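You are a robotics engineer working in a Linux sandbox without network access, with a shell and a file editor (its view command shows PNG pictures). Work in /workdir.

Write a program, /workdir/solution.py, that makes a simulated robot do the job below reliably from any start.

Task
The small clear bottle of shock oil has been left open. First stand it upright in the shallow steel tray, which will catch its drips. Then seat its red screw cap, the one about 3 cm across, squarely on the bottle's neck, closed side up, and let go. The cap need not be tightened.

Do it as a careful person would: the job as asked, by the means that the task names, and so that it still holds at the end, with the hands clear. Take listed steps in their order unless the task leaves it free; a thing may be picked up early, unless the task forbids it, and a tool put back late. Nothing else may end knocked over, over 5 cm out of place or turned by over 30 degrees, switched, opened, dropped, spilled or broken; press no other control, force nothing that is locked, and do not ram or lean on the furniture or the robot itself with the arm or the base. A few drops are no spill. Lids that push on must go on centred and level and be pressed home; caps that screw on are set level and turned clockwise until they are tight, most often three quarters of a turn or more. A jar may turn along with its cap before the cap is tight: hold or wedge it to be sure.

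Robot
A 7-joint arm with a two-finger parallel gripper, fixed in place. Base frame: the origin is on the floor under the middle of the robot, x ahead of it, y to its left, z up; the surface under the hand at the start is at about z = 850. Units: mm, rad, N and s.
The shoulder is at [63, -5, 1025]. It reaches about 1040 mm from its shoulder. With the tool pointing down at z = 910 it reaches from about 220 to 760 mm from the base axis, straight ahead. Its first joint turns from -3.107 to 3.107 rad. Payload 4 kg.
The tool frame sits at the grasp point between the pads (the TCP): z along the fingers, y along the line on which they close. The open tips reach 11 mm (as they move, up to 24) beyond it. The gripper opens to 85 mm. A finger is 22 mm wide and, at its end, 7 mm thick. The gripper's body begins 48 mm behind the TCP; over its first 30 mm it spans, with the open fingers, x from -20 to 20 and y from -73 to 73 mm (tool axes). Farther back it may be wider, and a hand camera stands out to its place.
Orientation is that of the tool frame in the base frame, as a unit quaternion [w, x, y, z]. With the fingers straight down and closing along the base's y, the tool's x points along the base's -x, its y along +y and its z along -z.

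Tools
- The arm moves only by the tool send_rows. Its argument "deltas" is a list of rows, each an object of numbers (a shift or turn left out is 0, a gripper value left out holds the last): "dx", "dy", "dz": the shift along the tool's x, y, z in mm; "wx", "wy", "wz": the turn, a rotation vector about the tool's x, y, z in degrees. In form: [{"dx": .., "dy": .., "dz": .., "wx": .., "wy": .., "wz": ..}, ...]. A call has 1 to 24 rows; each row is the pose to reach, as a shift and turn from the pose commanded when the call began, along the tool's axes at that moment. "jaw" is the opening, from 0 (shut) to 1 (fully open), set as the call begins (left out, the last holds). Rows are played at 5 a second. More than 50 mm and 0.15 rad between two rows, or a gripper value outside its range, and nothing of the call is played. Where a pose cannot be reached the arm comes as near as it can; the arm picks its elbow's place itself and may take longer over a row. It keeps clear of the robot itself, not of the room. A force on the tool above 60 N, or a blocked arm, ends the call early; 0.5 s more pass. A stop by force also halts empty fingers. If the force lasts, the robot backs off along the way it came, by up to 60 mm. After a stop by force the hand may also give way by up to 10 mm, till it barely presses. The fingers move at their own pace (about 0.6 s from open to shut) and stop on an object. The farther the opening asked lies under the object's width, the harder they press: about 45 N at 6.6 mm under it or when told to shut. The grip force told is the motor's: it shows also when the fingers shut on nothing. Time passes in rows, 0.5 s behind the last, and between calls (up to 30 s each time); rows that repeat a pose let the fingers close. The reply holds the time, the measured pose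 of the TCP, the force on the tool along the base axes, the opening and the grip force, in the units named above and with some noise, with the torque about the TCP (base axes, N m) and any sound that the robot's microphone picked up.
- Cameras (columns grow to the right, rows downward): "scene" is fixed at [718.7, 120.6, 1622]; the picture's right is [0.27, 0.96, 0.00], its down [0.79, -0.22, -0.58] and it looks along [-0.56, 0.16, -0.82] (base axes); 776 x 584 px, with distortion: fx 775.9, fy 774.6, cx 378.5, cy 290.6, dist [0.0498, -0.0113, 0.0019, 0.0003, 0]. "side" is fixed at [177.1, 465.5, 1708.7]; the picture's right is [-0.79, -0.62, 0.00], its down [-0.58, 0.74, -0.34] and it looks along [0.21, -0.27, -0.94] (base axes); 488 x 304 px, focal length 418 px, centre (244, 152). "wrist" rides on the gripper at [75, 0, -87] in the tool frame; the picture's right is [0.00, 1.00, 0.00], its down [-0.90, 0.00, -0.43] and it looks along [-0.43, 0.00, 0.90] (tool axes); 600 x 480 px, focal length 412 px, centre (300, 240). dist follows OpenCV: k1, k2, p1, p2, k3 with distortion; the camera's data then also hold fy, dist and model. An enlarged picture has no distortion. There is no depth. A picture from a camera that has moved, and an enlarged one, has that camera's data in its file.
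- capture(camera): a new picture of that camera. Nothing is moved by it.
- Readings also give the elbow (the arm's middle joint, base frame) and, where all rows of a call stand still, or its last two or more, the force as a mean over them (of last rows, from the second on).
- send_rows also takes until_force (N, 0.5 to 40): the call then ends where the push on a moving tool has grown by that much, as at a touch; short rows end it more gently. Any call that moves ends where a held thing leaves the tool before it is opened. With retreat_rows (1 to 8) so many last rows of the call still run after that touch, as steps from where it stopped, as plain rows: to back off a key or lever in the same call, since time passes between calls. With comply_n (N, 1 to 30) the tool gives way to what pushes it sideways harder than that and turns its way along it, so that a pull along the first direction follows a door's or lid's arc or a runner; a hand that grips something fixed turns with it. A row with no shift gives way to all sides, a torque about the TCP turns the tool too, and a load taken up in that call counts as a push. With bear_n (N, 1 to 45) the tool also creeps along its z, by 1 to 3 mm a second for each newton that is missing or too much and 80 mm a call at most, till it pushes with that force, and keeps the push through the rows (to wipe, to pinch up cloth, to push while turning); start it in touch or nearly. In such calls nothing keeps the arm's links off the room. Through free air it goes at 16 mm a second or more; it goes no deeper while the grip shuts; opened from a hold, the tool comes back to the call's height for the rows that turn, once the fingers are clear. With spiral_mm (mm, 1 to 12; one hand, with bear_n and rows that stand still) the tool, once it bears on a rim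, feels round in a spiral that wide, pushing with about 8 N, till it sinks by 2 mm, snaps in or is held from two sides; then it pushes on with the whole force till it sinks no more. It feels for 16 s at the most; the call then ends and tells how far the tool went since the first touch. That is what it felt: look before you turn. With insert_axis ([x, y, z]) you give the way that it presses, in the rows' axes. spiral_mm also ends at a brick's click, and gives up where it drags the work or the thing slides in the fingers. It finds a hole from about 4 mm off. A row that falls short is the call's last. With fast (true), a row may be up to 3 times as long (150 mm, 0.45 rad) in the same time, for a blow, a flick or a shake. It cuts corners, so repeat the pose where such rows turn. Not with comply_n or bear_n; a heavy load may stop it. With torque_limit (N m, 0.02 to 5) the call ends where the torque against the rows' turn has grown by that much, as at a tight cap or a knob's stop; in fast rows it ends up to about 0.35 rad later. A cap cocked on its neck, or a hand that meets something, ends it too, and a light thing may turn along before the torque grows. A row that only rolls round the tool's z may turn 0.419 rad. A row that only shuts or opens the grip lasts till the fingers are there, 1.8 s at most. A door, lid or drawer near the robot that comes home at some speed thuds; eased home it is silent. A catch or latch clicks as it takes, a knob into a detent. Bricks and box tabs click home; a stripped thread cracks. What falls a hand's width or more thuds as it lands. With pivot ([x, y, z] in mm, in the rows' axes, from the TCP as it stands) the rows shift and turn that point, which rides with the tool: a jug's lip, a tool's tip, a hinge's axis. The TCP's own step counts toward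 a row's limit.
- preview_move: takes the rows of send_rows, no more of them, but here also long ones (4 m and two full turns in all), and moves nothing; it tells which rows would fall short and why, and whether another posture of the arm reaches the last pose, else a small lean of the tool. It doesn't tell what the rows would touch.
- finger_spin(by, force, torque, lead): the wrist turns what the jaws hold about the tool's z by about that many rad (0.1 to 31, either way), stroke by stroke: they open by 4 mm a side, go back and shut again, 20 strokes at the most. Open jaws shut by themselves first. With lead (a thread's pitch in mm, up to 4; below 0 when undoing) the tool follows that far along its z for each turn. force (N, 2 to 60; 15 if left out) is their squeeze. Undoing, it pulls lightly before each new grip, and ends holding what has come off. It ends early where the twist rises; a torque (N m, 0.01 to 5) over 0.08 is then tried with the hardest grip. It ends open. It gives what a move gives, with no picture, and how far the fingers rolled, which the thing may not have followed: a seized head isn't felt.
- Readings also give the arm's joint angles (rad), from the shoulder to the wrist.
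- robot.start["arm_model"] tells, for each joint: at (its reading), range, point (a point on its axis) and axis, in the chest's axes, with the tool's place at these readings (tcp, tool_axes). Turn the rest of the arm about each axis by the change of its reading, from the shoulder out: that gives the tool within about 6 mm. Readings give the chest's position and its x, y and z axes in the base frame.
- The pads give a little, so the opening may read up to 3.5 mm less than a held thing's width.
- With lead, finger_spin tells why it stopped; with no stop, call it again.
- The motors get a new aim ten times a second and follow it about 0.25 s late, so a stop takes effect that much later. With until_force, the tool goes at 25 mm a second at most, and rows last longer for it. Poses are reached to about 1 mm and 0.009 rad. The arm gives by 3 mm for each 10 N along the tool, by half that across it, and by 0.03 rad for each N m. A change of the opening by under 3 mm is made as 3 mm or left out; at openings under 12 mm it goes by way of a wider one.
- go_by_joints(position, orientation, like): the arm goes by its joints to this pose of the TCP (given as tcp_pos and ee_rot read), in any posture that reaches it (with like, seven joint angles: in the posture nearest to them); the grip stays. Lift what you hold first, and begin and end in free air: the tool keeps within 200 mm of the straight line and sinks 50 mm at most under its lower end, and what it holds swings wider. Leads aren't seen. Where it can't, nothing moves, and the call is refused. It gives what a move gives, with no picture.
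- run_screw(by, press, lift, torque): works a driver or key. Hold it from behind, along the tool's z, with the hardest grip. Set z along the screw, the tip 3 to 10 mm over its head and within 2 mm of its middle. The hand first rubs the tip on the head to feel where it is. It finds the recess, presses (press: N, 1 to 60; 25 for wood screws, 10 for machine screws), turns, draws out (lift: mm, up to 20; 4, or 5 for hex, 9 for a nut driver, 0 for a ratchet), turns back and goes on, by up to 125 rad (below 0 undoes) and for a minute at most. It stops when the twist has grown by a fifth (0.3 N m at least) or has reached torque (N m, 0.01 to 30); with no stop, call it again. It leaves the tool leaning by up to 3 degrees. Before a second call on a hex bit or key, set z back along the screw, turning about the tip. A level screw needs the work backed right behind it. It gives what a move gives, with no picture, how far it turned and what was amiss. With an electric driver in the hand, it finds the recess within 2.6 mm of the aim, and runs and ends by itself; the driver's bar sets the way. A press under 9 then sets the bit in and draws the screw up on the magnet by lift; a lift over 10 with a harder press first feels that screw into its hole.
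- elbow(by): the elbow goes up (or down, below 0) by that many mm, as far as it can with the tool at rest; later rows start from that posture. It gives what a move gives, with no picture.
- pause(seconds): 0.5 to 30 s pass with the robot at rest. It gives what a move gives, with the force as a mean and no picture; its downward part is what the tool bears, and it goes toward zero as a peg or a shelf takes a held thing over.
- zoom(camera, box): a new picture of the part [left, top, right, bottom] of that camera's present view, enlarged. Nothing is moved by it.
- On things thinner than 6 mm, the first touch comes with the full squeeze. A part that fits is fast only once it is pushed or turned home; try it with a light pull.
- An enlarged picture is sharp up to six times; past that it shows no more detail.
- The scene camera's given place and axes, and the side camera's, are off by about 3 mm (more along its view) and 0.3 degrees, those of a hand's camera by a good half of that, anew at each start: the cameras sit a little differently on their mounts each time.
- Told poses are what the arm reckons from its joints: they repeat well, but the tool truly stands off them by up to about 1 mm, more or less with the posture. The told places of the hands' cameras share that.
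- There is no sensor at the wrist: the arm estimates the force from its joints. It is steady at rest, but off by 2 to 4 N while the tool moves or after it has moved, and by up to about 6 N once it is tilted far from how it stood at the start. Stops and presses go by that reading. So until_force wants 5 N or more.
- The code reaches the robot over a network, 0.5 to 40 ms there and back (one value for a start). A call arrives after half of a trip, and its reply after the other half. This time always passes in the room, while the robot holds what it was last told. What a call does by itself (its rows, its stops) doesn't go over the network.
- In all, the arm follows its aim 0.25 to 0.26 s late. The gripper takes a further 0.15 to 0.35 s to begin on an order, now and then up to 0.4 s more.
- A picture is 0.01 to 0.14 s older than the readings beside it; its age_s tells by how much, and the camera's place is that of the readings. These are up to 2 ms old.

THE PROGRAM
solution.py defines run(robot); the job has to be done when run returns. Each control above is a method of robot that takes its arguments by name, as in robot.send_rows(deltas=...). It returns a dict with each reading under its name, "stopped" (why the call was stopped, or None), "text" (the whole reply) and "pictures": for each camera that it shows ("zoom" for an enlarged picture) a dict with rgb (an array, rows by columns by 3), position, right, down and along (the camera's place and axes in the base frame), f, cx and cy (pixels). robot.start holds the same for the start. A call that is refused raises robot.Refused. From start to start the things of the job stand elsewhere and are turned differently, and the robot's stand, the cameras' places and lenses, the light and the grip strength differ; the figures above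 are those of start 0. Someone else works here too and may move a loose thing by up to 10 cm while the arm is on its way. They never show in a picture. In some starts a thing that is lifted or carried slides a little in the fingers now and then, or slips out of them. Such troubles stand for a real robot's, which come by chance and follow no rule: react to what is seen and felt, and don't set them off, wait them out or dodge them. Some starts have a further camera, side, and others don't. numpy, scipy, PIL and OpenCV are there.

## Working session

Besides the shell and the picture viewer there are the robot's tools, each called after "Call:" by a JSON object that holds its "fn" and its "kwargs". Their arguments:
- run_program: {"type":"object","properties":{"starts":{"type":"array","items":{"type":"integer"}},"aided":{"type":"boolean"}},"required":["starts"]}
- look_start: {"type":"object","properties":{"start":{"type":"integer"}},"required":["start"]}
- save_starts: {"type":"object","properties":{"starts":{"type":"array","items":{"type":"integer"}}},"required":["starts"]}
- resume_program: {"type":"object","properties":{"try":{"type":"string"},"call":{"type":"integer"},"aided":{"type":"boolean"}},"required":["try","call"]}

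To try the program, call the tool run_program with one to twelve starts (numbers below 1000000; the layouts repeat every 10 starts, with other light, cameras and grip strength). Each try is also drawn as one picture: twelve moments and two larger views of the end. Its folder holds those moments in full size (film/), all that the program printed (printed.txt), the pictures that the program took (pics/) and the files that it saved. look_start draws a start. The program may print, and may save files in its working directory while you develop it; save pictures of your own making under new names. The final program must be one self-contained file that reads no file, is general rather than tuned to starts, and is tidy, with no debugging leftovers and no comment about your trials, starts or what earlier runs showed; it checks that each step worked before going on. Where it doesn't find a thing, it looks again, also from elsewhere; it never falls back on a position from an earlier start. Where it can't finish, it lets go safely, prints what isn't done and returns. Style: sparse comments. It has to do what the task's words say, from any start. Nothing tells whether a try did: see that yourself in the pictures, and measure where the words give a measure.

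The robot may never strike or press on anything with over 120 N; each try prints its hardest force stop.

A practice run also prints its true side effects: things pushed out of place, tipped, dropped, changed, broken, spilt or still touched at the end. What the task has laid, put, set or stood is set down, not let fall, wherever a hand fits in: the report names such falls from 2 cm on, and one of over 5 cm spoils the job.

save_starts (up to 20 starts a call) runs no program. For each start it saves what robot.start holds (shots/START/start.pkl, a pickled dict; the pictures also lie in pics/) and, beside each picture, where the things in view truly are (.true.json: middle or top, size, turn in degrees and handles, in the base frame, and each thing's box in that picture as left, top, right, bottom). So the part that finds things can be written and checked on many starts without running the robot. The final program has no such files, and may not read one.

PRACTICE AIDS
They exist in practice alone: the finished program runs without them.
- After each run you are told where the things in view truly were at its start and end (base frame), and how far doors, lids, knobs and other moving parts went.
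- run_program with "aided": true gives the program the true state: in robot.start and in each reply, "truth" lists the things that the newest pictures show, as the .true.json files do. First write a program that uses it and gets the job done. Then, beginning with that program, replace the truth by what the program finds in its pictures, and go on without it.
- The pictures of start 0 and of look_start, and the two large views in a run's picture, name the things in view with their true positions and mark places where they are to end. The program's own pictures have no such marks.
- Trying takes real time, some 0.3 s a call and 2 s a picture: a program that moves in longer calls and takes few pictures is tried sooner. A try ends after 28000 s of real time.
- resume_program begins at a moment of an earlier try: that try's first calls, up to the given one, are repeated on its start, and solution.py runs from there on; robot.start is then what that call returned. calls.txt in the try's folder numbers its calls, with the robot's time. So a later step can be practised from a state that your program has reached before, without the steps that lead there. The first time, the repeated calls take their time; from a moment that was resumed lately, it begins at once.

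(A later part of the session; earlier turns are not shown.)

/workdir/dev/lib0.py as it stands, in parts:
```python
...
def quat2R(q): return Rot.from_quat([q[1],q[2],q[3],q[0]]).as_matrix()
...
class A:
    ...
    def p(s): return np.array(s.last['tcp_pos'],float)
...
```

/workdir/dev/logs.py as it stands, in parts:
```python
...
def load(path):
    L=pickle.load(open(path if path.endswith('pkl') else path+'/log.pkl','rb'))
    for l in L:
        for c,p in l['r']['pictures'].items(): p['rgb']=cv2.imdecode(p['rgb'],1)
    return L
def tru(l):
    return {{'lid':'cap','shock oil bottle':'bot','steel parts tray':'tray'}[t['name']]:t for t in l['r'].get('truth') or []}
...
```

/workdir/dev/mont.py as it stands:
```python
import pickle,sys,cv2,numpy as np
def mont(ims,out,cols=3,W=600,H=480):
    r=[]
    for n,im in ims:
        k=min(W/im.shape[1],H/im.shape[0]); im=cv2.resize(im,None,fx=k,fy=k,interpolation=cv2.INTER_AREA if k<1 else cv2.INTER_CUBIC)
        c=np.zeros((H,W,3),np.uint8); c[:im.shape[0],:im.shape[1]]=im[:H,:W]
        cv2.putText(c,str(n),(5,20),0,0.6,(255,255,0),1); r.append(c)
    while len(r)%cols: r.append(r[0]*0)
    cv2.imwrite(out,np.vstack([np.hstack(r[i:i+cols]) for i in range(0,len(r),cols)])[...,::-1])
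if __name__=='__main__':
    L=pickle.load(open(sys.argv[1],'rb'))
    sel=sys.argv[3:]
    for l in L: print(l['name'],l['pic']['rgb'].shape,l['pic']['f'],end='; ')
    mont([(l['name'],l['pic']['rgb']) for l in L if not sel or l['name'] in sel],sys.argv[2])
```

```bash
cd /workdir; mkdir -p dev/src; cat > dev/src/a_head.py <<'E'
"""Stand the open shock oil bottle in the steel tray and seat its red cap on the neck."""
from collections import namedtuple

import cv2
import numpy as np
from scipy.optimize import least_squares
from scipy.spatial.transform import Rotation

UP = np.array([0.0, 0.0, 1.0])
BENCH_Z = 850.0

# Outlines as (radius, height above the middle) in mm.
CAP = [(13.95, -8.0), (13.95, 7.0), (13.2, 8.0)]
COLLAR = [(14.1, -0.8), (14.1, 0.6)]
E
cat > dev/src/b_vision.py <<'E'


# ---------------------------------------------------------------- pictures

class View:
    """A picture with its camera; `blind` marks the pixels that show the fingers."""

    def __init__(self, picture, fingers=()):
        self.rgb = picture["rgb"].astype(np.float32)
        self.size = np.array(self.rgb.shape[1::-1])
        self.origin = np.array(picture["position"], float)
        self.axes = np.array([picture[k] for k in ("right", "down", "along")], float)
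        self.focal = np.array([picture["f"], picture.get("fy", picture["f"])])
        self.centre = np.array([picture["cx"], picture["cy"]]) - 0.5
        self.dist = picture.get("dist")
        self.blind = np.zeros(self.rgb.shape[:2], np.uint8)
        for points in fingers:
            self.hide(points)

    def project(self, points):
        local = (np.asarray(points) - self.origin) @ self.axes.T
        depth = np.maximum(local[..., 2], 1e-3)
        x, y = (np.clip(local[..., i] / depth, -20, 20) for i in (0, 1))
        if self.dist is not None:
            k1, k2, p1, p2, k3 = self.dist[:5]
            rr = np.minimum(x * x + y * y, 1.0)
            gain = 1 + rr * (k1 + rr * (k2 + rr * k3))
            x, y = (x * gain + 2 * p1 * x * y + p2 * (rr + 2 * x * x),
                    y * gain + 2 * p2 * x * y + p1 * (rr + 2 * y * y))
        return np.stack([x, y], -1) * self.focal + self.centre

    def scale(self, point):
        """Pixels per mm at a point."""
        return self.focal[0] / max((point - self.origin) @ self.axes[2], 1.0)

    def hide(self, points):
        hull = cv2.convexHull(np.round(self.project(points)).astype(np.int32))
        cv2.fillConvexPoly(self.blind, hull, 1)

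    def sample(self, image, pixels, outside=0):
        maps = np.asarray(pixels, np.float32)
        return cv2.remap(image, maps, None, cv2.INTER_LINEAR, borderValue=outside)

    def sees(self, pixels):
        return self.sample(self.blind, pixels, outside=1) == 0

    def from_above(self, middle, half, step):
        """The picture laid onto the level plane through `middle`: places, colours, validity."""
        ticks = np.arange(-half, half + step / 2, step)
        x, y = np.meshgrid(ticks, ticks)
        places = np.stack([x, y, 0 * x], -1) + middle
        pixels = self.project(places)
        shrink = step * self.scale(middle)
        rgb = cv2.GaussianBlur(self.rgb, (0, 0), 0.4 * shrink) if 1.5 < shrink < 30 else self.rgb
        return places, self.sample(rgb, pixels), self.sees(pixels)


def redness(rgb):
    return rgb[..., 0] - 0.65 * (rgb[..., 1] + rgb[..., 2])


def blur(image, sigma):
    return cv2.GaussianBlur(image, (0, 0), sigma)


def peaks(places, score, least, apart, count=4):
    found, score = [], score.copy()
    while len(found) < count and score.max() > least:
        at = np.unravel_index(score.argmax(), score.shape)
        found.append((float(score[at]), places[at]))
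        score[np.linalg.norm(places - places[at], axis=-1) < apart] = least
    return found


def around(image, radius, count):
    """The image as read at `count` points on a circle round each pixel."""
    angles = np.arange(count) * 2 * np.pi / count
    return np.array([cv2.warpAffine(image, np.array([[1, 0, -radius * np.cos(a)], [0, 1, -radius * np.sin(a)]]),
                                    image.shape[::-1], borderMode=cv2.BORDER_REPLICATE) for a in angles])


def spot_caps(view, middle, half, step=2.0):
    """Cap-sized patches that are redder than all that surrounds them, best first."""
    places, rgb, valid = view.from_above(middle, half, step)
    red = blur(redness(rgb), 1.5 / step)
    inner = np.concatenate([around(red, 8.5 / step, 8), red[None]])
    inner = (inner.mean(0) + inner.min(0)) / 2
    outer = np.sort(around(red, 23 / step, 16), axis=0)[-3]
    score = (inner - np.maximum(outer, 0)) / (np.maximum(inner, 0) + 40)
    return peaks(places, score * valid, 0.1, 25)


def spot_collars(view, middle, half, step=1.25):
    """Thin red rings of the collar's size, best first."""
    places, rgb, valid = view.from_above(middle, half, step)
    red = blur(redness(rgb), 0.6 / step)
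    ring = around(red, 12.6 / step, 16)
    beside = np.maximum(around(red, 17 / step, 16), around(red, 8 / step, 16))
    contrast = np.clip((ring - np.maximum(beside, 0)) / (np.maximum(ring, 0) + 40), -0.3, 0.4)
    return peaks(places, contrast.mean(0) * valid, 0.06, 25)


def spot_trays(view, middle, half, step=3.0, turn_step=5.0):
    """Grey oblongs of the tray's size on a coloured ground, as (score, middle, heading), best first."""
    places, rgb, valid = view.from_above(middle, half, step)
    red, green, blue = np.moveaxis(rgb + 8, -1, 0)
    colour = np.maximum(np.log(red / green) - 0.1, np.log(blue / red) + 0.1)
    grey = np.clip((0.3 - colour) / 0.1, -1, 1).astype(np.float32) * valid
    ticks = np.arange(-int(92 / step), int(92 / step) + 1) * step
    x, y = np.meshgrid(ticks, ticks)
    headings = np.radians(np.arange(0, 180, turn_step))
    scores = []
    for a in headings:
        out = np.maximum(abs(x * np.cos(a) + y * np.sin(a)) - 65, abs(y * np.cos(a) - x * np.sin(a)) - 42.5)
        floor = np.clip(-out / step + 0.5, 0, 1)
        border = np.clip((10 - out) / step + 0.5, 0, 1) - floor
        kernel = floor / floor.sum() - border / border.sum()
        scores.append(cv2.filter2D(grey, -1, kernel.astype(np.float32) / 2, borderType=cv2.BORDER_CONSTANT))
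    scores = np.array(scores)
    marked = np.dstack([places, headings[scores.argmax(0)]])
    return [(s, p[:3], p[3]) for s, p in peaks(marked, scores.max(0), 0.45, 80)]


Fit = namedtuple("Fit", "centre axis share")


def solid(outline, centre, axis=UP, count=120):
    """Points on the circles of a turned shape."""
    first = np.cross(axis, [0.6, 0.7, 0.39])
    first /= np.linalg.norm(first)
    angles = np.arange(count)[:, None] * 2 * np.pi / count
    circle = np.cos(angles) * first + np.sin(angles) * np.cross(axis, first)
    return np.concatenate([centre + radius * circle + height * axis for radius, height in outline])


def red_edges(view, red, points, reach):
    """Where the red ends, sought within `reach` pixels of the silhouette of `points`."""
    hull = cv2.convexHull(view.project(points).astype(np.float32))[:, 0].astype(float)
    sides = np.roll(hull, -1, 0) - hull
    lengths = np.linalg.norm(sides, axis=1) + 1e-9
    ends = np.cumsum(lengths)
    marks = (np.arange(120) + 0.5) / 120 * ends[-1]
    side = np.searchsorted(ends, marks)
    tangent = sides[side] / lengths[side, None]
    base = hull[side] + tangent * (marks - ends[side] + lengths[side])[:, None]
    normal = tangent[:, ::-1] * [1, -1]
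    normal *= np.sign(((base - hull.mean(0)) * normal).sum(1))[:, None]
    offsets = np.arange(-reach - 2, reach + 2.01, 0.5)
    lines = base[:, None] + normal[:, None] * offsets[:, None]
    profile = view.sample(red, lines)
    drop = profile[:, :-6] - profile[:, 6:]
    best = drop[:, 1:-1].argmax(1) + 1
    before, at, after = (drop[np.arange(len(best)), best + i] for i in (-1, 0, 1))
    shift = np.clip(0.25 * (before - after) / np.minimum(before - 2 * at + after, -1e-6), -0.5, 0.5)
    edge = base + normal * (offsets[best + 3] + shift)[:, None]
    seen = view.sees(lines).all(1)
    return edge[seen], normal[seen], at[seen] > 10


def fit_outline(view, outline, guess, axis=UP, height_spread=50.0, reaches=(4.0, 2.0, 0.8, 0.6)):
    """Lay a shape's silhouette onto the red edges; `share` is the part of it that agrees."""
    red = blur(redness(view.rgb), 1.0)
    scale = view.scale(guess)
    centre = np.array(guess, float)
    for reach in reaches:
        edge, normal, strong = red_edges(view, red, solid(outline, centre, axis), max(reach * scale, 2.0))
        if strong.sum() < 20:
            return Fit(centre, axis, 0.0)

        def misfit(c):
            return ((normal @ view.project(solid(outline, c, axis)).T).max(1) - (normal * edge).sum(1)) / scale

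        centre = least_squares(lambda c: np.append(misfit(c)[strong], 0.3 * (c[2] - guess[2]) / height_spread),
                               centre, loss="cauchy", f_scale=reach / 6, max_nfev=15).x
    return Fit(centre, axis, float(np.mean(strong & (abs(misfit(centre)) < max(0.3, 0.8 / scale)))))


def finger_boxes(tcp, frame, width):
    """Corners of the space that each finger and its links take up."""
    tip = np.interp(width, [0, 28, 50, 85], [24.0, 23.0, 20.5, 11.0]) + 0.8
    boxes = []
    for side in (-1, 1):
        pad = [(x, side * y, z) for x in (-12, 12) for y, z in
               ((width / 2 - 0.3, tip), (width / 2 + 14, tip), (width / 2 - 0.3, -20), (width / 2 + 22, -20))]
        links = [(x, side * y, z) for x in (-20, 20) for y, z in
                 ((width / 2 - 2, -14), (width / 2 + 26, -14), (width / 2 - 8, -50), (78, -50))]
        boxes += [tcp + np.array(part) @ frame.T for part in (pad, links)]
    return boxes
E
cat > dev/t_spot.py <<'E'
import pickle,json,sys,time,glob
exec(open('dev/src/a_head.py').read()); exec(open('dev/src/b_vision.py').read())
from lib0 import quat2R
trays={0:(314,399),1:(475,490),2:(363,448),3:(527,470),4:(343,357),5:(379,393),6:(493,508),7:(367,381),8:(336,421),9:(436,520)}
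for s in map(int,sys.argv[1:]):
    d=pickle.load(open(f'shots/{s}/start.pkl','rb'))
    T={t['name']:np.array(t['centre'][:2]) for t in json.load(open(f'shots/{s}/pics/000_scene.true.json'))['things'] if 'centre' in t}
    o=f'{s:2d}'
    for c in ('scene','side'):
        if c not in d['pictures']: continue
        v=View(d['pictures'][c]); t0=time.time()
        for f,z,tr in ((spot_caps,864,T['lid']),(spot_collars,944,T['shock oil bottle']),(spot_trays,870,trays[s%10])):
            r=f(v,np.array([450,250,z]),500)
            good=[x for x in r if np.linalg.norm(x[1][:2]-tr)<20]; bad=[x for x in r if np.linalg.norm(x[1][:2]-tr)>=20]
            o+=' | '+(f'{good[0][0]:.2f} e{np.linalg.norm(good[0][1][:2]-tr):2.0f}' if good else '--------')+' '+(f'({bad[0][0]:.2f})' if bad else '      ')
        o+=f' {time.time()-t0:.1f}s ||'
    print(o)
E
python3 dev/t_spot.py $(seq 0 19)
```

```text
 0 | 0.53 e 4 (0.45) | 0.34 e 3        | 0.91 e 5        0.8s || | 0.51 e 5 (0.43) | 0.18 e 4 (0.07) | 0.83 e 4 (0.53) 0.6s ||
 1 | 0.51 e 1 (0.19) | 0.37 e 2        | 0.84 e 1 (0.54) 0.7s || | 0.51 e 1 (0.53) | 0.23 e 2        | 0.58 e 2 (0.49) 0.8s ||
 2 | 0.37 e 2        | 0.29 e 6        | 0.85 e 3 (0.46) 0.6s || | 0.52 e 2 (0.23) | --------        | 0.91 e 2        0.6s ||
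 3 | 0.41 e 8 (0.33) | 0.22 e 1        | 0.70 e 4 (0.56) 0.8s || | 0.53 e 2 (0.23) | 0.09 e 1        | 0.88 e 2 (0.54) 0.6s ||
 4 | 0.48 e 2        | 0.39 e 2        | 0.84 e 5        0.6s || | 0.49 e 2 (0.39) | -------- (0.07) | 0.90 e 3 (0.54) 0.6s ||
 5 | 0.26 e 9 (0.16) | 0.39 e 2        | 0.49 e17 (0.47) 0.8s || | 0.50 e 2 (0.31) | 0.17 e 2        | 0.72 e 3 (0.51) 0.6s ||
 6 | 0.54 e 5 (0.37) | 0.31 e 7        | 0.88 e12 (0.55) 0.6s || | 0.52 e 2 (0.31) | 0.19 e 4        | 0.52 e 2 (0.50) 0.7s ||
 7 | 0.44 e18        | 0.34 e 7        | 0.93 e10        0.6s || | 0.50 e 4        | 0.20 e 2        | 0.74 e 3 (0.45) 0.6s ||
 8 | 0.51 e 4        | 0.34 e 5        | 0.91 e 2        0.6s || | 0.51 e 3 (0.13) | 0.26 e 2        | 0.65 e 5 (0.57) 0.8s ||
 9 | 0.53 e 1 (0.15) | 0.33 e 2        | 0.85 e 1 (0.53) 0.6s || | 0.55 e 5 (0.41) | -------- (0.14) | 0.70 e 5 (0.54) 0.6s ||
10 | 0.45 e 3        | 0.29 e 7        | 0.87 e 4        0.8s || | 0.53 e 3 (0.11) | 0.24 e 3        | 0.71 e 4 (0.51) 0.7s ||
11 | 0.52 e 8        | 0.39 e 9        | 0.79 e 9 (0.53) 0.7s || | 0.51 e 5        | --------        | 0.89 e 6 (0.51) 0.7s ||
12 | 0.45 e11 (0.27) | 0.24 e 7        | 0.77 e 5 (0.46) 0.7s || | 0.53 e 4 (0.50) | 0.23 e 4        | 0.83 e 5 (0.50) 0.7s ||
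13 | 0.46 e 4 (0.17) | 0.34 e 1        | 0.84 e 6 (0.52) 0.8s || | 0.51 e 0 (0.16) | 0.13 e 2        | 0.62 e 5 (0.50) 0.6s ||
14 | 0.53 e 6        | 0.35 e 3        | 0.92 e 4        0.7s || | 0.50 e 5 (0.58) | 0.11 e 6        | -------- (0.56) 0.9s ||
15 | 0.39 e 6 (0.14) | 0.21 e 8 (0.09) | 0.87 e 1 (0.52) 0.7s || | 0.52 e 1        | 0.16 e 3        | 0.89 e 1 (0.53) 0.6s ||
16 | 0.45 e 8 (0.45) | 0.20 e 5        | 0.88 e 8 (0.56) 0.8s || | 0.53 e 1 (0.24) | --------        | 0.53 e 4 (0.50) 0.6s ||
17 | 0.54 e 3 (0.20) | 0.25 e 1        | 0.88 e 1 (0.55) 0.7s || | 0.54 e 2 (0.25) | --------        | 0.85 e 3        0.6s ||
18 | 0.53 e 2        | 0.37 e 3        | 0.90 e 3        0.6s || | 0.52 e 4 (0.56) | --------        | 0.86 e 2 (0.50) 0.6s ||
19 | 0.45 e 2 (0.35) | 0.31 e 3 (0.07) | 0.88 e 1 (0.48) 0.7s || | 0.54 e 2 (0.54) | 0.18 e 2        | 0.90 e 2 (0.53) 0.8s ||
```

```bash
cd /workdir; sed -i 's/return rgb\[..., 0\] - 0.65 \* (rgb\[..., 1\] + rgb\[..., 2\])/return rgb[..., 0] - 1.3 * rgb[..., 1]/' dev/src/b_vision.py
python3 dev/t_spot.py $(seq 0 19) | cut -c1-62
cat > dev/t_fit.py <<'E'
import pickle,json,sys,time,glob
exec(open('dev/src/a_head.py').read()); exec(open('dev/src/b_vision.py').read())
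from lib0 import quat2R
from logs import *
def views(d):
    L=load(d); st=None; out={}
    for l in L:
        r=l['r']
        if 'tcp_pos' in r: st=r
        if l['call'] in('zoom','capture'):
            c=list(r['pictures'])[0]
            if c=='scene': continue
            R=quat2R(st['ee_rot']); v=View(r['pictures'][c],finger_boxes(np.array(st['tcp_pos']),R,st['gripper_width']))
            v.tcp=np.array(st['tcp_pos']); v.R=R; v.T=tru(l); v.st=st
            out[l['tag']+('' if c=='wrist' else '_z')]=v
    return out
def draw(v,outline,fit,col=(0,255,0),im=None):
    im=v.rgb.astype(np.uint8).copy() if im is None else im
    im[v.blind>0]=im[v.blind>0]//2+np.array([0,0,60],np.uint8)
    h=cv2.convexHull((v.project(solid(outline,fit.centre,fit.axis))*16).astype(np.int32))
    for p in h[::3,0]: cv2.circle(im,tuple(int(x) for x in p),8,col,-1,16,4)
    return im
if __name__=='__main__':
  np.set_printoptions(precision=2,suppress=True,linewidth=200,sign=' ')
  for d in sys.argv[1:]:
    V=views(d); o=d[-7:]
    for k,tags,ol,dz in(('bot',('bot_far_z','bot_hover_z'),COLLAR,37.5),('cap',('cap_far_z','cap_high_z','cap_hover_z'),CAP,0)):
        for t in tags:
            v=V[t]; g=np.array(v.T[k]['centre'])+[0,0,dz]; f=fit_outline(v,ol,g+[1,1,0]); e=f.centre-g
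            yaw=v.R[:,1]; ex=np.cross(yaw,UP)
            o+=f' |{e@ex:5.2f} {e@yaw:5.2f} {e[2]:5.2f} {f.share:.2f}'
    print(o)
E
python3 dev/t_fit.py runs/009* runs/010*
```

```text
 0 | 0.51 e 4 (0.45) | 0.33 e 3        | 0.91 e 5        0.8s 
 1 | 0.49 e 1 (0.19) | 0.37 e 2        | 0.84 e 1 (0.54) 0.6s 
 2 | 0.36 e 2        | 0.28 e 6        | 0.85 e 3 (0.46) 0.7s 
 3 | 0.40 e 8 (0.31) | 0.20 e 1        | 0.70 e 4 (0.56) 0.7s 
 4 | 0.47 e 3        | 0.38 e 2        | 0.84 e 5        0.6s 
 5 | -------- (0.26) | 0.39 e 2        | 0.49 e17 (0.47) 0.7s 
 6 | 0.52 e 5 (0.37) | 0.30 e 7        | 0.88 e12 (0.55) 0.7s 
 7 | 0.42 e18        | 0.32 e 7        | 0.93 e10        0.6s 
 8 | 0.50 e 4        | 0.34 e 5        | 0.91 e 2        0.7s 
 9 | 0.51 e 1 (0.14) | 0.32 e 2        | 0.85 e 1 (0.53) 0.6s 
10 | 0.44 e 3        | 0.28 e 7        | 0.87 e 4        0.7s 
11 | 0.50 e 8        | 0.38 e 9        | 0.79 e 9 (0.53) 0.6s 
12 | 0.42 e11 (0.29) | 0.25 e 7 (0.06) | 0.77 e 5 (0.46) 0.7s 
13 | 0.45 e 4 (0.13) | 0.33 e 1        | 0.84 e 6 (0.52) 0.6s 
14 | 0.53 e 6        | 0.35 e 3        | 0.92 e 4        0.6s 
15 | 0.38 e 6 (0.15) | 0.21 e 8        | 0.87 e 1 (0.52) 0.6s 
16 | 0.44 e 8 (0.47) | 0.18 e 5        | 0.88 e 8 (0.56) 0.6s 
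17 | 0.52 e 4 (0.19) | 0.24 e 0        | 0.88 e 1 (0.55) 0.5s 
18 | 0.52 e 2        | 0.37 e 3        | 0.90 e 3        0.5s 
19 | 0.43 e 2 (0.33) | 0.30 e 3        | 0.88 e 1 (0.48) 0.7s 
_start1 | 2.54  1.09  1.29 1.00 | 1.75  1.52  2.49 1.00 | 1.29  0.71  0.53 1.00 | 0.76  0.96 -0.03 0.97 | 0.56  1.58  1.24 1.00
_start2 | 2.81  1.74  0.53 1.00 | 2.14  1.59  1.82 1.00 | 1.37  2.34 -0.83 0.99 | 0.63  2.03 -0.92 1.00 | 0.97  1.81  0.27 1.00
_start3 | 2.25 -0.71  0.98 1.00 | 1.40 -0.47  2.07 0.98 | 0.36 -0.81 -0.11 1.00 | 0.07 -0.28 -0.33 1.00 | 0.53 -0.19  0.84 1.00
_start6 | 2.17 -0.89  0.25 1.00 | 1.42 -1.09  1.48 1.00 | 0.51 -0.88 -0.70 1.00 |-0.08 -0.95 -0.93 1.00 | 0.07 -1.07  0.09 1.00
start10 | 2.49  0.53 -0.70 1.00 | 1.84  0.45  2.42 1.00 | 2.37 -0.46 -0.24 0.99 | 1.62 -0.39 -0.81 0.99 | 1.73 -0.34  0.60 0.99
start11 | 2.51 -0.08 -0.60 1.00 | 1.36 -0.44  0.69 1.00 | 2.09 -0.72 -1.50 1.00 | 1.65 -1.48 -2.10 1.00 | 1.10 -0.36 -0.82 1.00
start12 | 1.66 -0.72  0.94 1.00 | 0.50 -0.80  1.32 1.00 | 0.89 -1.11 -1.06 1.00 | 0.43 -0.69 -2.02 0.97 |-0.45 -0.49 -0.50 1.00
start13 |25.60 -3.91 -28.87 0.57 | 4.37 -2.12  1.97 0.97 | 4.64 -2.89  0.74 0.99 | 4.49 -2.62 -0.54 0.97 | 3.57 -1.66  0.68 1.00
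_start2 | 2.83  1.69  0.64 1.00 | 2.21  1.49  1.61 1.00 | 1.30  2.31 -0.73 0.98 | 0.79  1.66 -1.07 0.99 | 0.89  1.79  0.30 0.99
_start4 | 3.80  0.43  0.00 0.98 | 2.61  0.62  0.72 0.99 | 3.91 -0.17 -1.62 1.00 | 2.71  0.10 -2.77 0.98 | 2.60  0.09 -0.71 0.98
_start5 | 6.63 -1.96 -0.89 1.00 | 5.59 -1.73  0.33 1.00 | 5.73 -1.09 -2.02 1.00 | 5.08 -1.32 -2.65 0.99 | 4.70 -1.09 -1.36 0.99
_start7 | 4.16  1.24  0.23 1.00 | 2.93  1.37  1.15 1.00 | 3.31  1.38 -0.74 0.98 | 2.66  1.19 -1.61 0.97 | 2.26  1.61 -0.43 1.00
_start8 | 1.97  0.97 -1.86 1.00 | 1.28  0.68 -0.90 1.00 | 0.65  1.59 -2.70 1.00 | 0.57  1.18 -3.55 0.99 | 0.62  1.14 -2.26 1.00
_start9 | 4.14 -0.09  0.68 1.00 | 2.96 -0.19  1.55 1.00 | 1.84 -0.11 -0.38 1.00 | 1.32 -0.34 -0.75 1.00 | 1.18 -0.26  0.40 1.00
```

```bash
cd /workdir; cat > dev/t_cal.py <<'E'
exec(open('dev/t_fit.py').read().split("if __name__")[0])
np.set_printoptions(precision=3,suppress=True,linewidth=200,sign=' ')
VV=[views(d) for d in sys.argv[1:]]
def edges(v,ol,g):
    f=fit_outline(v,ol,g); e,n,s=red_edges(v,blur(redness(v.rgb),1.0),solid(ol,f.centre),max(2,0.6*v.scale(g)))
    return f,e[s],n[s]
for k,groups,ol,dz,mk,x0 in (('bot',[('bot_far_z','bot_hover_z'),('bot_placed_z',),('bot_grip_z',)],COLLAR,37.5,lambda x:[(x[0]-x[3],-x[1]),(x[0],-x[2]),(x[0],x[2]),(x[0]-x[3],x[1])],[13.9,1,0.5,0.4]),
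     ('cap',[('cap_far_z',),('cap_high_z','cap_hover_z')],CAP,0,lambda x:[(x[0]-x[4],-x[1]),(x[0],-x[1]+.5),(x[0],x[1]-x[2]),(x[0]-0.3*x[3],x[1]-0.3*x[2]),(x[0]-x[3],x[1])],[13.9,8,1,1,0.1])):
    obs=[]; C=[]
    for V in VV:
        for g in groups:
            if len(g)<2: continue
            oo=[(V[t],*edges(V[t],ol,np.array(V[t].T[k]['centre'])+[2,0,dz])) for t in g]
            if min(o[1].share for o in oo)<0.9: continue
            for o in oo: obs.append((len(C),)+o)
            C.append(oo[-1][1].centre)
    n=len(x0)
    def res(x):
        o=mk(x[:n]); P=x[n:].reshape(-1,3); r=[]
        for j,(i,v,f,e,nn) in enumerate(obs):
            r.append(((nn@v.project(solid(o,P[j])).T).max(1)-(nn*e).sum(1))/v.scale(P[j]))
        for j in range(0,len(obs),2): r.append([(P[j][2]-P[j+1][2])*0.3])
        return np.concatenate(r)
    s=least_squares(res,np.r_[x0,np.ravel([o[2].centre for o in obs])],loss='soft_l1',f_scale=0.05,max_nfev=25)
    P=s.x[n:].reshape(-1,2,3); print(k,s.x[:n],np.median(abs(s.fun)),'dz',(P[:,0]-P[:,1])[:,2])
    print('  dx',np.array([ (P[i,0]-P[i,1])@np.cross(obs[2*i][1].R[:,1],UP) for i in range(len(P))]))
E
python3 dev/t_cal.py runs/009* runs/010*
```

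```text
bot [ 13.949   0.569   0.305   0.064] 0.019470751965558673 dz [-0.035 -0.116  0.041 -0.035 -1.843 -0.089  0.681  0.114  0.148  0.385 -0.062  0.174  0.158  0.254]
  dx [-0.153 -0.292 -0.038 -0.233 -0.328  0.185  0.286  0.642 -0.288  0.281  0.082  0.348 -0.229  0.278]
cap [13.786  7.527  1.024  0.955 -0.216] 0.025087033438083634 dz [ 0.08   0.103  0.065  0.264 -0.054  0.025 -0.11   0.087 -0.027 -0.656 -0.013  0.141  0.022  0.15 ]
  dx [ 0.405 -0.128 -0.202  0.065  0.115  0.773  1.065  1.139  0.104  0.307  0.633  0.607  0.16   0.353]
```

```bash
cd /workdir; python3 - <<'E'
s=open('dev/src/a_head.py').read()
s=s.replace("CAP = [(13.95, -8.0), (13.95, 7.0), (13.2, 8.0)]","CAP = [(13.85, -7.7), (13.8, 6.6), (13.45, 7.35), (12.7, 7.7)]").replace("COLLAR = [(14.1, -0.8), (14.1, 0.6)]","COLLAR = [(13.93, -0.55), (13.93, 0.55)]")
open('dev/src/a_head.py','w').write(s)
E
cat > dev/t_seat.py <<'E'
exec(open('dev/t_fit.py').read().split("if __name__")[0])
from mont import mont
ims=[]
for d in sys.argv[1:]:
    V=views(d); o=d[-7:]
    if 'seat_low_z' not in V or V['seat_z'].st['gripper_width']<25: continue
    vs=V['seat_z']; y=vs.R[:,1]; x=np.cross(y,UP); B=np.array([x,y,UP])
    for t in ('seat_high_z','seat_low_z'):
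        v=V[t]; bl=v.blind.copy(); v.blind[:]=0
        c=fit_outline(v,CAP,np.array(v.T['cap']['centre'])+2*x)
        v.blind=bl; v.hide(solid([(r+0.5,h) for r,h in CAP],c.centre))
        r=fit_outline(v,COLLAR,np.array(v.T['bot']['centre'])+[0,0,37.5]+2*x)
        inhand=v.R.T@(c.centre-v.tcp)
        e=B@(vs.tcp+vs.R@inhand-r.centre)
        o+=f' | hand {inhand[0]:5.2f} {inhand[1]:5.2f} {inhand[2]:5.2f} ({c.share:.2f}) off {e[0]:5.2f} {e[1]:5.2f} {e[2]:5.2f} ({r.share:.2f})'
        if len(ims)<6: ims.append((t,draw(v,COLLAR,r,(0,255,255),draw(v,CAP,c))))
    p=V['bot_placed_z']; r=fit_outline(p,COLLAR,np.array(p.T['bot']['centre'])+[0,0,37.5]+2*x); e=B@(vs.tcp+vs.R@inhand-r.centre)
    o+=f' | placed {e[0]:5.2f} {e[1]:5.2f} {e[2]:5.2f}'
    print(o)
mont(ims,'dev/a.png',3,500,400)
E
python3 dev/t_seat.py runs/009* runs/010*
```

```text
_start1 | hand -0.62 -0.36 19.40 (0.00) off -1.12 -0.50 27.40 (0.00) | hand  1.23  1.23 15.93 (0.72) off -0.86 -0.48 25.49 (1.00) | placed -1.03 -0.49 25.70
_start3 | hand -1.95  0.00 18.41 (0.00) off -0.52 -0.40 18.50 (0.00) | hand  1.44 -0.15 15.72 (0.74) off -1.41 -0.42 16.34 (1.00) | placed -1.42 -0.48 16.69
_start6 | hand -1.98 -0.13 19.54 (0.00) off  0.29  0.23 17.70 (0.00) | hand  0.91 -0.34 16.76 (0.73) off -0.03  0.98 15.99 (1.00) | placed  0.05  0.98 16.16
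start10 | hand -2.77 -0.14 18.78 (0.00) off  0.77  0.35 17.89 (0.00) | hand -1.75 -0.42 15.72 (0.82) off -0.17 -0.27 16.27 (1.00) | placed -0.06 -0.23 16.46
start11 | hand -12.64 -3.73 34.41 (0.55) off 14.15 -2.71 14.27 (0.00) | hand  0.91 -1.47 17.67 (0.79) off  0.11 -0.05 25.45 (1.00) | placed  0.50 -0.03 25.80
start12 | hand -18.95 -4.22 42.44 (0.53) off 20.58 -4.65 -2.00 (0.00) | hand  2.05 -1.29 17.41 (0.81) off -0.61 -1.38 15.95 (1.00) | placed -0.66 -1.28 15.82
start13 | hand -0.50 -1.36 15.54 (0.74) off -2.65  0.94 17.27 (1.00) | hand -1.71 -1.33 16.48 (0.74) off -1.37  0.57 16.14 (1.00) | placed -1.41  0.68 16.27
_start2 | hand -1.68  0.65 18.80 (0.00) off  0.52  0.68 27.04 (0.00) | hand  0.24  1.58 16.68 (0.80) off -0.01 -0.55 24.98 (1.00) | placed -0.11 -0.68 25.20
_start4 | hand  2.28  1.19 14.44 (0.69) off -5.69  0.91 22.29 (0.00) | hand -0.66  0.06 18.40 (0.75) off -1.87 -0.06 16.13 (1.00) | placed -1.81  0.12 16.37
_start5 | hand -0.25 -0.90 14.51 (0.67) off -2.08 -0.98 21.47 (0.00) | hand -2.87 -2.12 18.03 (0.71) off  0.04 -0.47 15.90 (0.99) | placed -0.22 -0.54 15.95
_start7 | hand -142.92 -18.50 191.78 (0.80) off 168.32 -18.51 -127.88 (0.00) | hand -0.88  2.30 17.93 (0.76) off -0.36  0.40 16.08 (1.00) | placed -0.49  0.53 16.15
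_start9 | hand -2.30  0.13 19.21 (0.00) off  0.19 -0.32 18.30 (0.00) | hand -0.82 -0.50 16.79 (0.70) off -1.04  0.00 16.34 (1.00) | placed -0.90  0.31 16.67
```

View /workdir/dev/a.png

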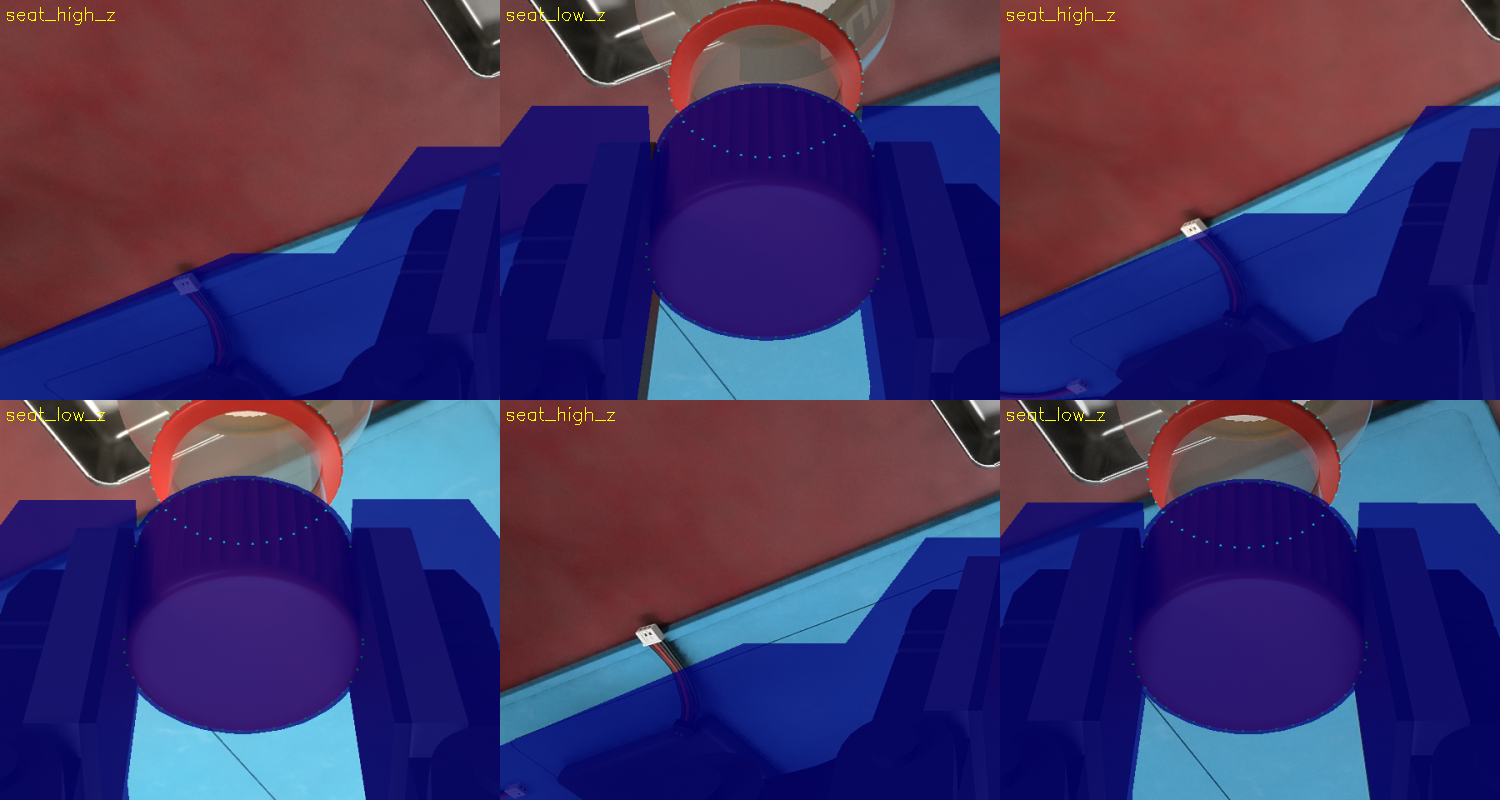

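```bash
cd /workdir; cat > dev/t_x.py <<'E'
exec(open('dev/t_fit.py').read().split("if __name__")[0])
from mont import mont
ims=[]
for d in sys.argv[1:]:
    V=views(d); v=V['seat_low_z']; v.blind[:]=0
    c=fit_outline(v,CAP,np.array(v.T['cap']['centre'])+0)
    e,n,s=red_edges(v,blur(redness(v.rgb),1.0),solid(CAP,c.centre),0.6*v.scale(c.centre))
    im=draw(v,CAP,c)
    for p,k in zip(e,s): cv2.circle(im,tuple(int(x*16) for x in p),16,(255,255,0) if k else (0,0,255),-1,16,4)
    ims.append((d[-7:],im[60:460,80:520])); ims.append(('seat',V['seat_z'].rgb.astype(np.uint8)[20:420,80:520]))
mont(ims,'dev/a.png',2,770,700)
E
python3 dev/t_x.py runs/010_start11 runs/010_start12
```

```text
(no output)
```

View /workdir/dev/a.png

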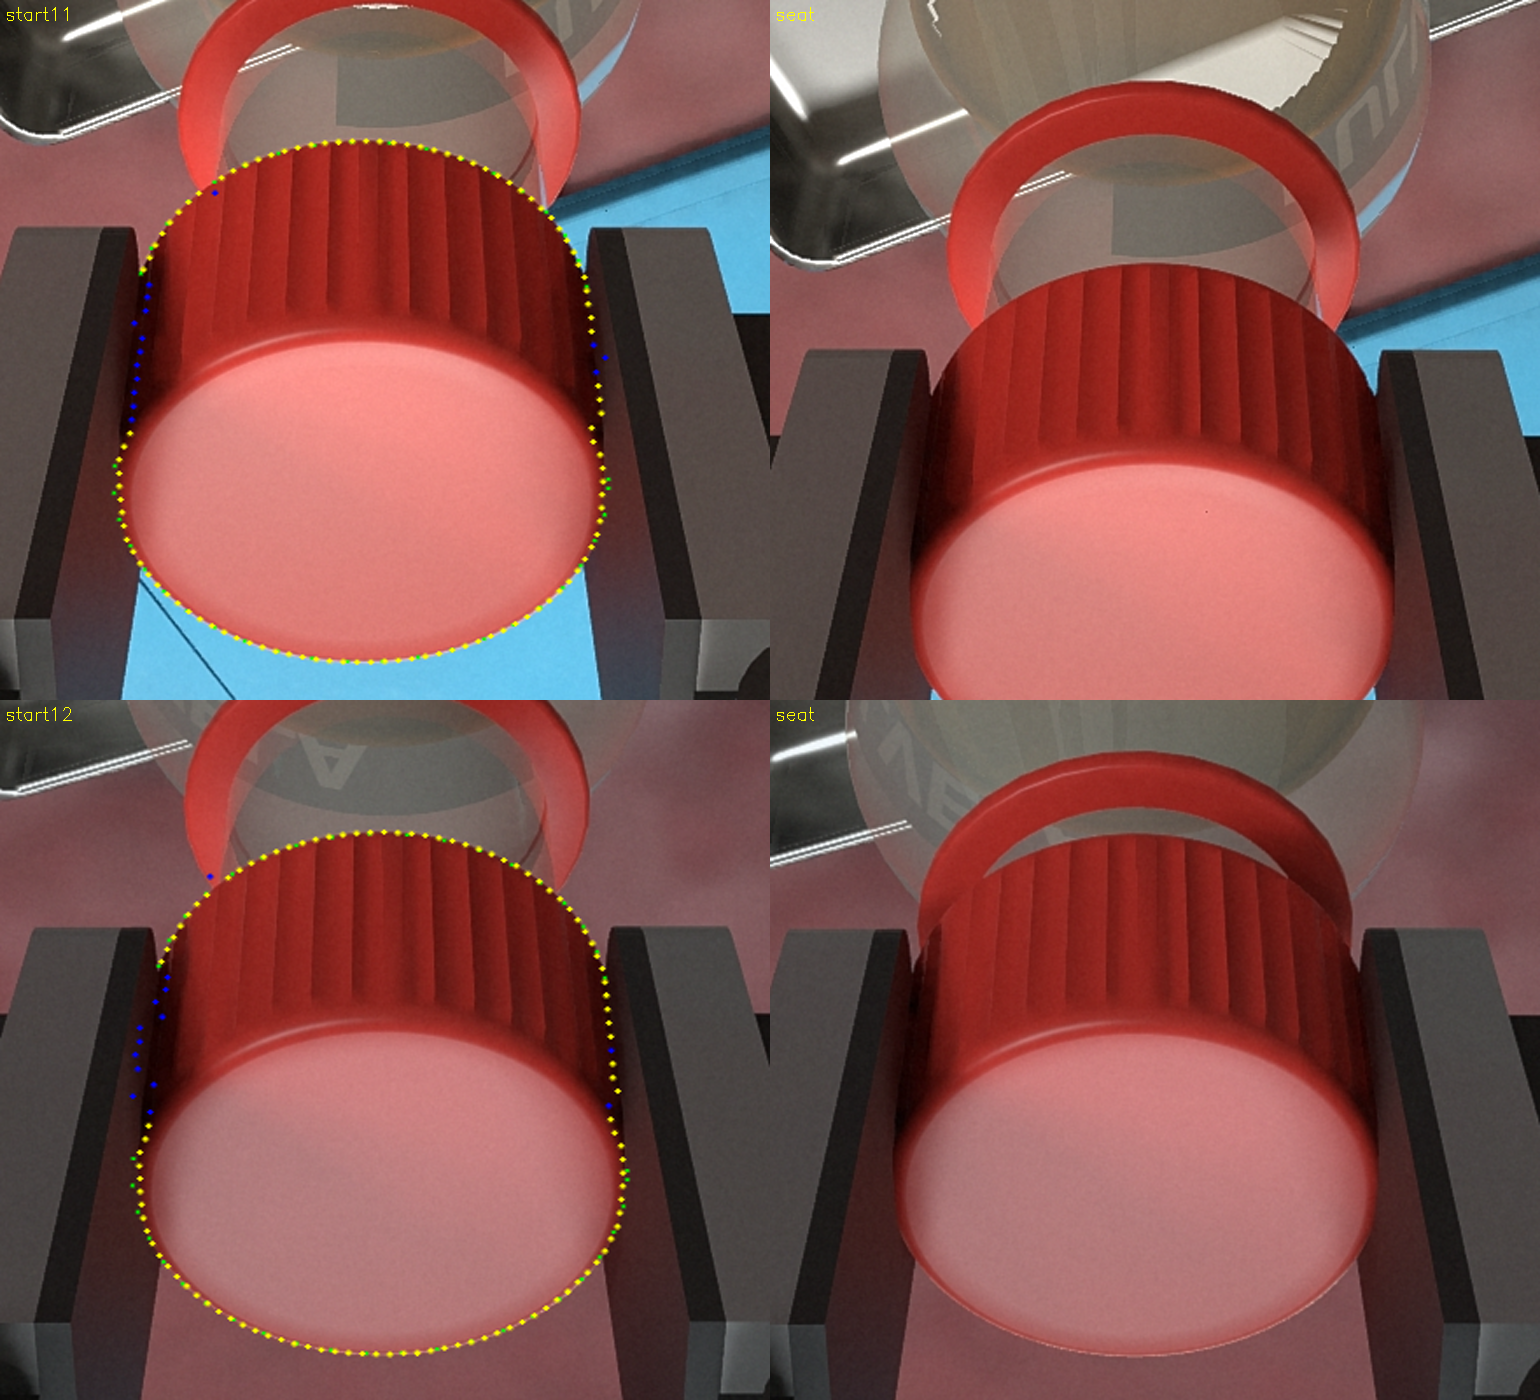

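```bash
cd /workdir; python3 - <<'E'
s=open('dev/src/b_vision.py').read()
s=s.replace("    return rgb[..., 0] - 1.3 * rgb[..., 1]","    return 16 * (np.sqrt(rgb[..., 0] + 4) - 1.14 * np.sqrt(rgb[..., 1] + 4))")
open('dev/src/b_vision.py','w').write(s)
E
python3 dev/t_spot.py $(seq 0 19) | cut -c1-42,64-106
cat > dev/t_cal2.py <<'E'
exec(open('dev/t_fit.py').read().split("if __name__")[0])
np.set_printoptions(precision=2,suppress=True,linewidth=200,sign=' ')
VV=[views(d) for d in sys.argv[1:]]
mk=lambda x:[(x[0]-x[4],-x[1]),(x[0],x[1]-x[2]),(x[0]-0.3*x[3],x[1]-0.3*x[2]),(x[0]-x[3],x[1])]
x0=np.array([13.8,8.1,1,1,0.0])
for it in range(2):
  ol=mk(x0); obs=[]
  for i,V in enumerate(VV):
    for t in ('cap_high_z','cap_hover_z','cap_grip_z','seat_low_z','done_z','done_obl_z'):
        if t not in V: continue
        v=V[t]; v.blind[:]=0; f=fit_outline(v,ol,np.array(v.T['cap']['centre'])+np.cross(v.R[:,1],UP)*1.5)
        if f.share<0.7: print('skip',i,t,f.share); continue
        e,n,s=red_edges(v,blur(redness(v.rgb),1.0),solid(ol,f.centre),max(2,0.6*v.scale(f.centre)))
        obs.append((i,t,v,f,e[s],n[s]))
  idx={(o[0],o[1]):j for j,o in enumerate(obs)}
  def ties(P):
    r=[]
    for i in range(len(VV)):
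        g=lambda t:P[idx[i,t]] if (i,t) in idx else np.full(3,np.nan)
        h=lambda t:VV[i][t].R.T@(g(t)-VV[i][t].tcp) if t in VV[i] else np.full(3,np.nan)
        r.append([(g('cap_high_z')-g('cap_hover_z'))[2],(g('cap_grip_z')-g('cap_hover_z'))[2],(h('seat_low_z')-h('cap_grip_z'))[2]])
    return np.array(r)
  def res(x):
    o=mk(x[:5]); P=x[5:].reshape(-1,3); r=[]
    for j,(i,t,v,f,e,nn) in enumerate(obs): r.append(((nn@v.project(solid(o,P[j])).T).max(1)-(nn*e).sum(1))/v.scale(P[j]))
    r.append(np.nan_to_num(ties(P)).ravel()*0.3)
    return np.concatenate(r)
  N=len(obs); rows=np.concatenate([np.full(len(o[4]),j) for j,o in enumerate(obs)])
  S=np.zeros((len(rows)+3*len(VV),5+3*N),bool); S[:,:5]=1
  for k in range(3): S[np.arange(len(rows)),5+3*rows+k]=1
  for j,o in enumerate(obs): S[len(rows)+3*o[0]:len(rows)+3*o[0]+3,5+3*j:8+3*j]=1
  s=least_squares(res,np.r_[x0,np.ravel([o[3].centre for o in obs])],loss='soft_l1',f_scale=0.05,max_nfev=40,jac_sparsity=S,x_scale='jac')
  x0=s.x[:5]; print(x0,np.median(abs(s.fun)))
print(ties(np.array([o[3].centre for o in obs])).T)
for t in ('cap_high_z','cap_hover_z','cap_grip_z','seat_low_z','done_z','done_obl_z'): print(t,np.array([o[3].share for o in obs if o[1]==t]))
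E
python3 dev/t_cal2.py runs/009_start[136] runs/010*
```

```text
 0 | 0.40 e 5 (0.41) | 0.29 e 3        | 0| | 0.36 e 5 (0.36) | 0.12 e 4        | 0.8
 1 | 0.38 e 1        | 0.33 e 2        | 0| | 0.36 e 1 (0.41) | 0.15 e 2        | 0.5
 2 | 0.24 e 5        | 0.23 e 6        | 0| | 0.37 e 2 (0.26) | --------        | 0.9
 3 | 0.25 e12 (0.23) | 0.15 e 1        | 0| | 0.39 e 0 (0.21) | --------        | 0.8
 4 | 0.34 e 5        | 0.36 e 2        | 0| | 0.36 e 2 (0.30) | --------        | 0.9
 5 | -------- (0.35) | 0.35 e 2        | 0| | 0.36 e 2 (0.21) | 0.12 e 2        | 0.7
 6 | 0.40 e 8 (0.35) | 0.24 e 6        | 0| | 0.36 e 2 (0.27) | 0.13 e 3        | 0.5
 7 | 0.32 e19        | 0.26 e 7        | 0| | 0.35 e 2        | 0.15 e 0        | 0.7
 8 | 0.38 e 4        | 0.29 e 5        | 0| | 0.37 e 3        | 0.20 e 2        | 0.6
 9 | 0.39 e 2        | 0.28 e 2        | 0| | 0.38 e 4 (0.35) | -------- (0.08) | 0.7
10 | 0.28 e 3        | 0.24 e 7        | 0| | 0.39 e 3        | 0.18 e 3        | 0.7
11 | 0.37 e 8        | 0.35 e 9        | 0| | 0.37 e 5        | --------        | 0.8
12 | 0.30 e14 (0.23) | 0.20 e 7        | 0| | 0.40 e 4 (0.47) | 0.18 e 4        | 0.8
13 | 0.33 e 4 (0.11) | 0.28 e 1        | 0| | 0.36 e 0 (0.12) | 0.07 e 2        | 0.6
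14 | 0.41 e 9        | 0.30 e 3        | 0| | 0.37 e 5 (0.50) | --------        | ---
15 | 0.22 e 3 (0.11) | 0.16 e 8        | 0| | 0.41 e 1        | 0.10 e 3        | 0.8
16 | 0.31 e 8 (0.41) | 0.14 e 5        | 0| | 0.42 e 1 (0.10) | --------        | 0.5
17 | 0.41 e 3 (0.16) | 0.19 e 1        | 0| | 0.43 e 2 (0.26) | --------        | 0.8
18 | 0.38 e 4        | 0.33 e 3        | 0| | 0.36 e 2 (0.49) | --------        | 0.8
19 | 0.30 e 4 (0.29) | 0.25 e 3        | 0| | 0.42 e 2 (0.49) | 0.10 e 2        | 0.9
skip 1 done_z 0.6833333333333333
skip 2 done_z 0.6833333333333333
skip 6 done_z 0.3416666666666667
skip 9 done_z 0.39166666666666666
skip 10 done_z 0.6833333333333333
skip 12 done_z 0.6583333333333333
[13.72  7.8   0.93  0.91 -0.18] 0.04089808387323601
[13.7   7.73  0.98  1.05 -0.25] 0.040720380441229984
[[ 0.97  1.02  1.23  0.78  0.89  0.8   1.19  0.94  0.18  0.97  1.04  0.96  1.1 ]
 [-0.06 -0.17  0.11  0.1  -0.25  0.02  0.    0.02  0.04  0.01  0.09 -0.2   0.14]
 [ 0.13  0.16  0.01 -0.04  0.39  0.36  0.44  0.2   0.33 -0.24  0.24   nan  0.6 ]]
cap_high_z [ 0.96  0.99  0.99  0.98  0.96  0.98  0.97  0.98  0.98  0.98  0.97  0.97  0.97]
cap_hover_z [ 0.92  0.93  0.96  0.91  0.93  0.95  0.93  0.95  0.89  0.91  0.94  0.93  0.98]
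cap_grip_z [ 0.91  0.88  0.92  0.9   0.92  0.93  0.84  0.96  0.87  0.88  0.88  0.92  0.88]
seat_low_z [ 0.88  0.88  0.87  0.93  0.93  0.94  0.9   0.91  0.93  0.78  0.91  0.88]
done_z [ 0.83  0.82  0.81  0.84  0.87  0.83  0.88  0.83  0.86]
done_obl_z [ 0.96  0.97  0.95  0.98  0.97  0.93  0.93  0.93  0.97]
```

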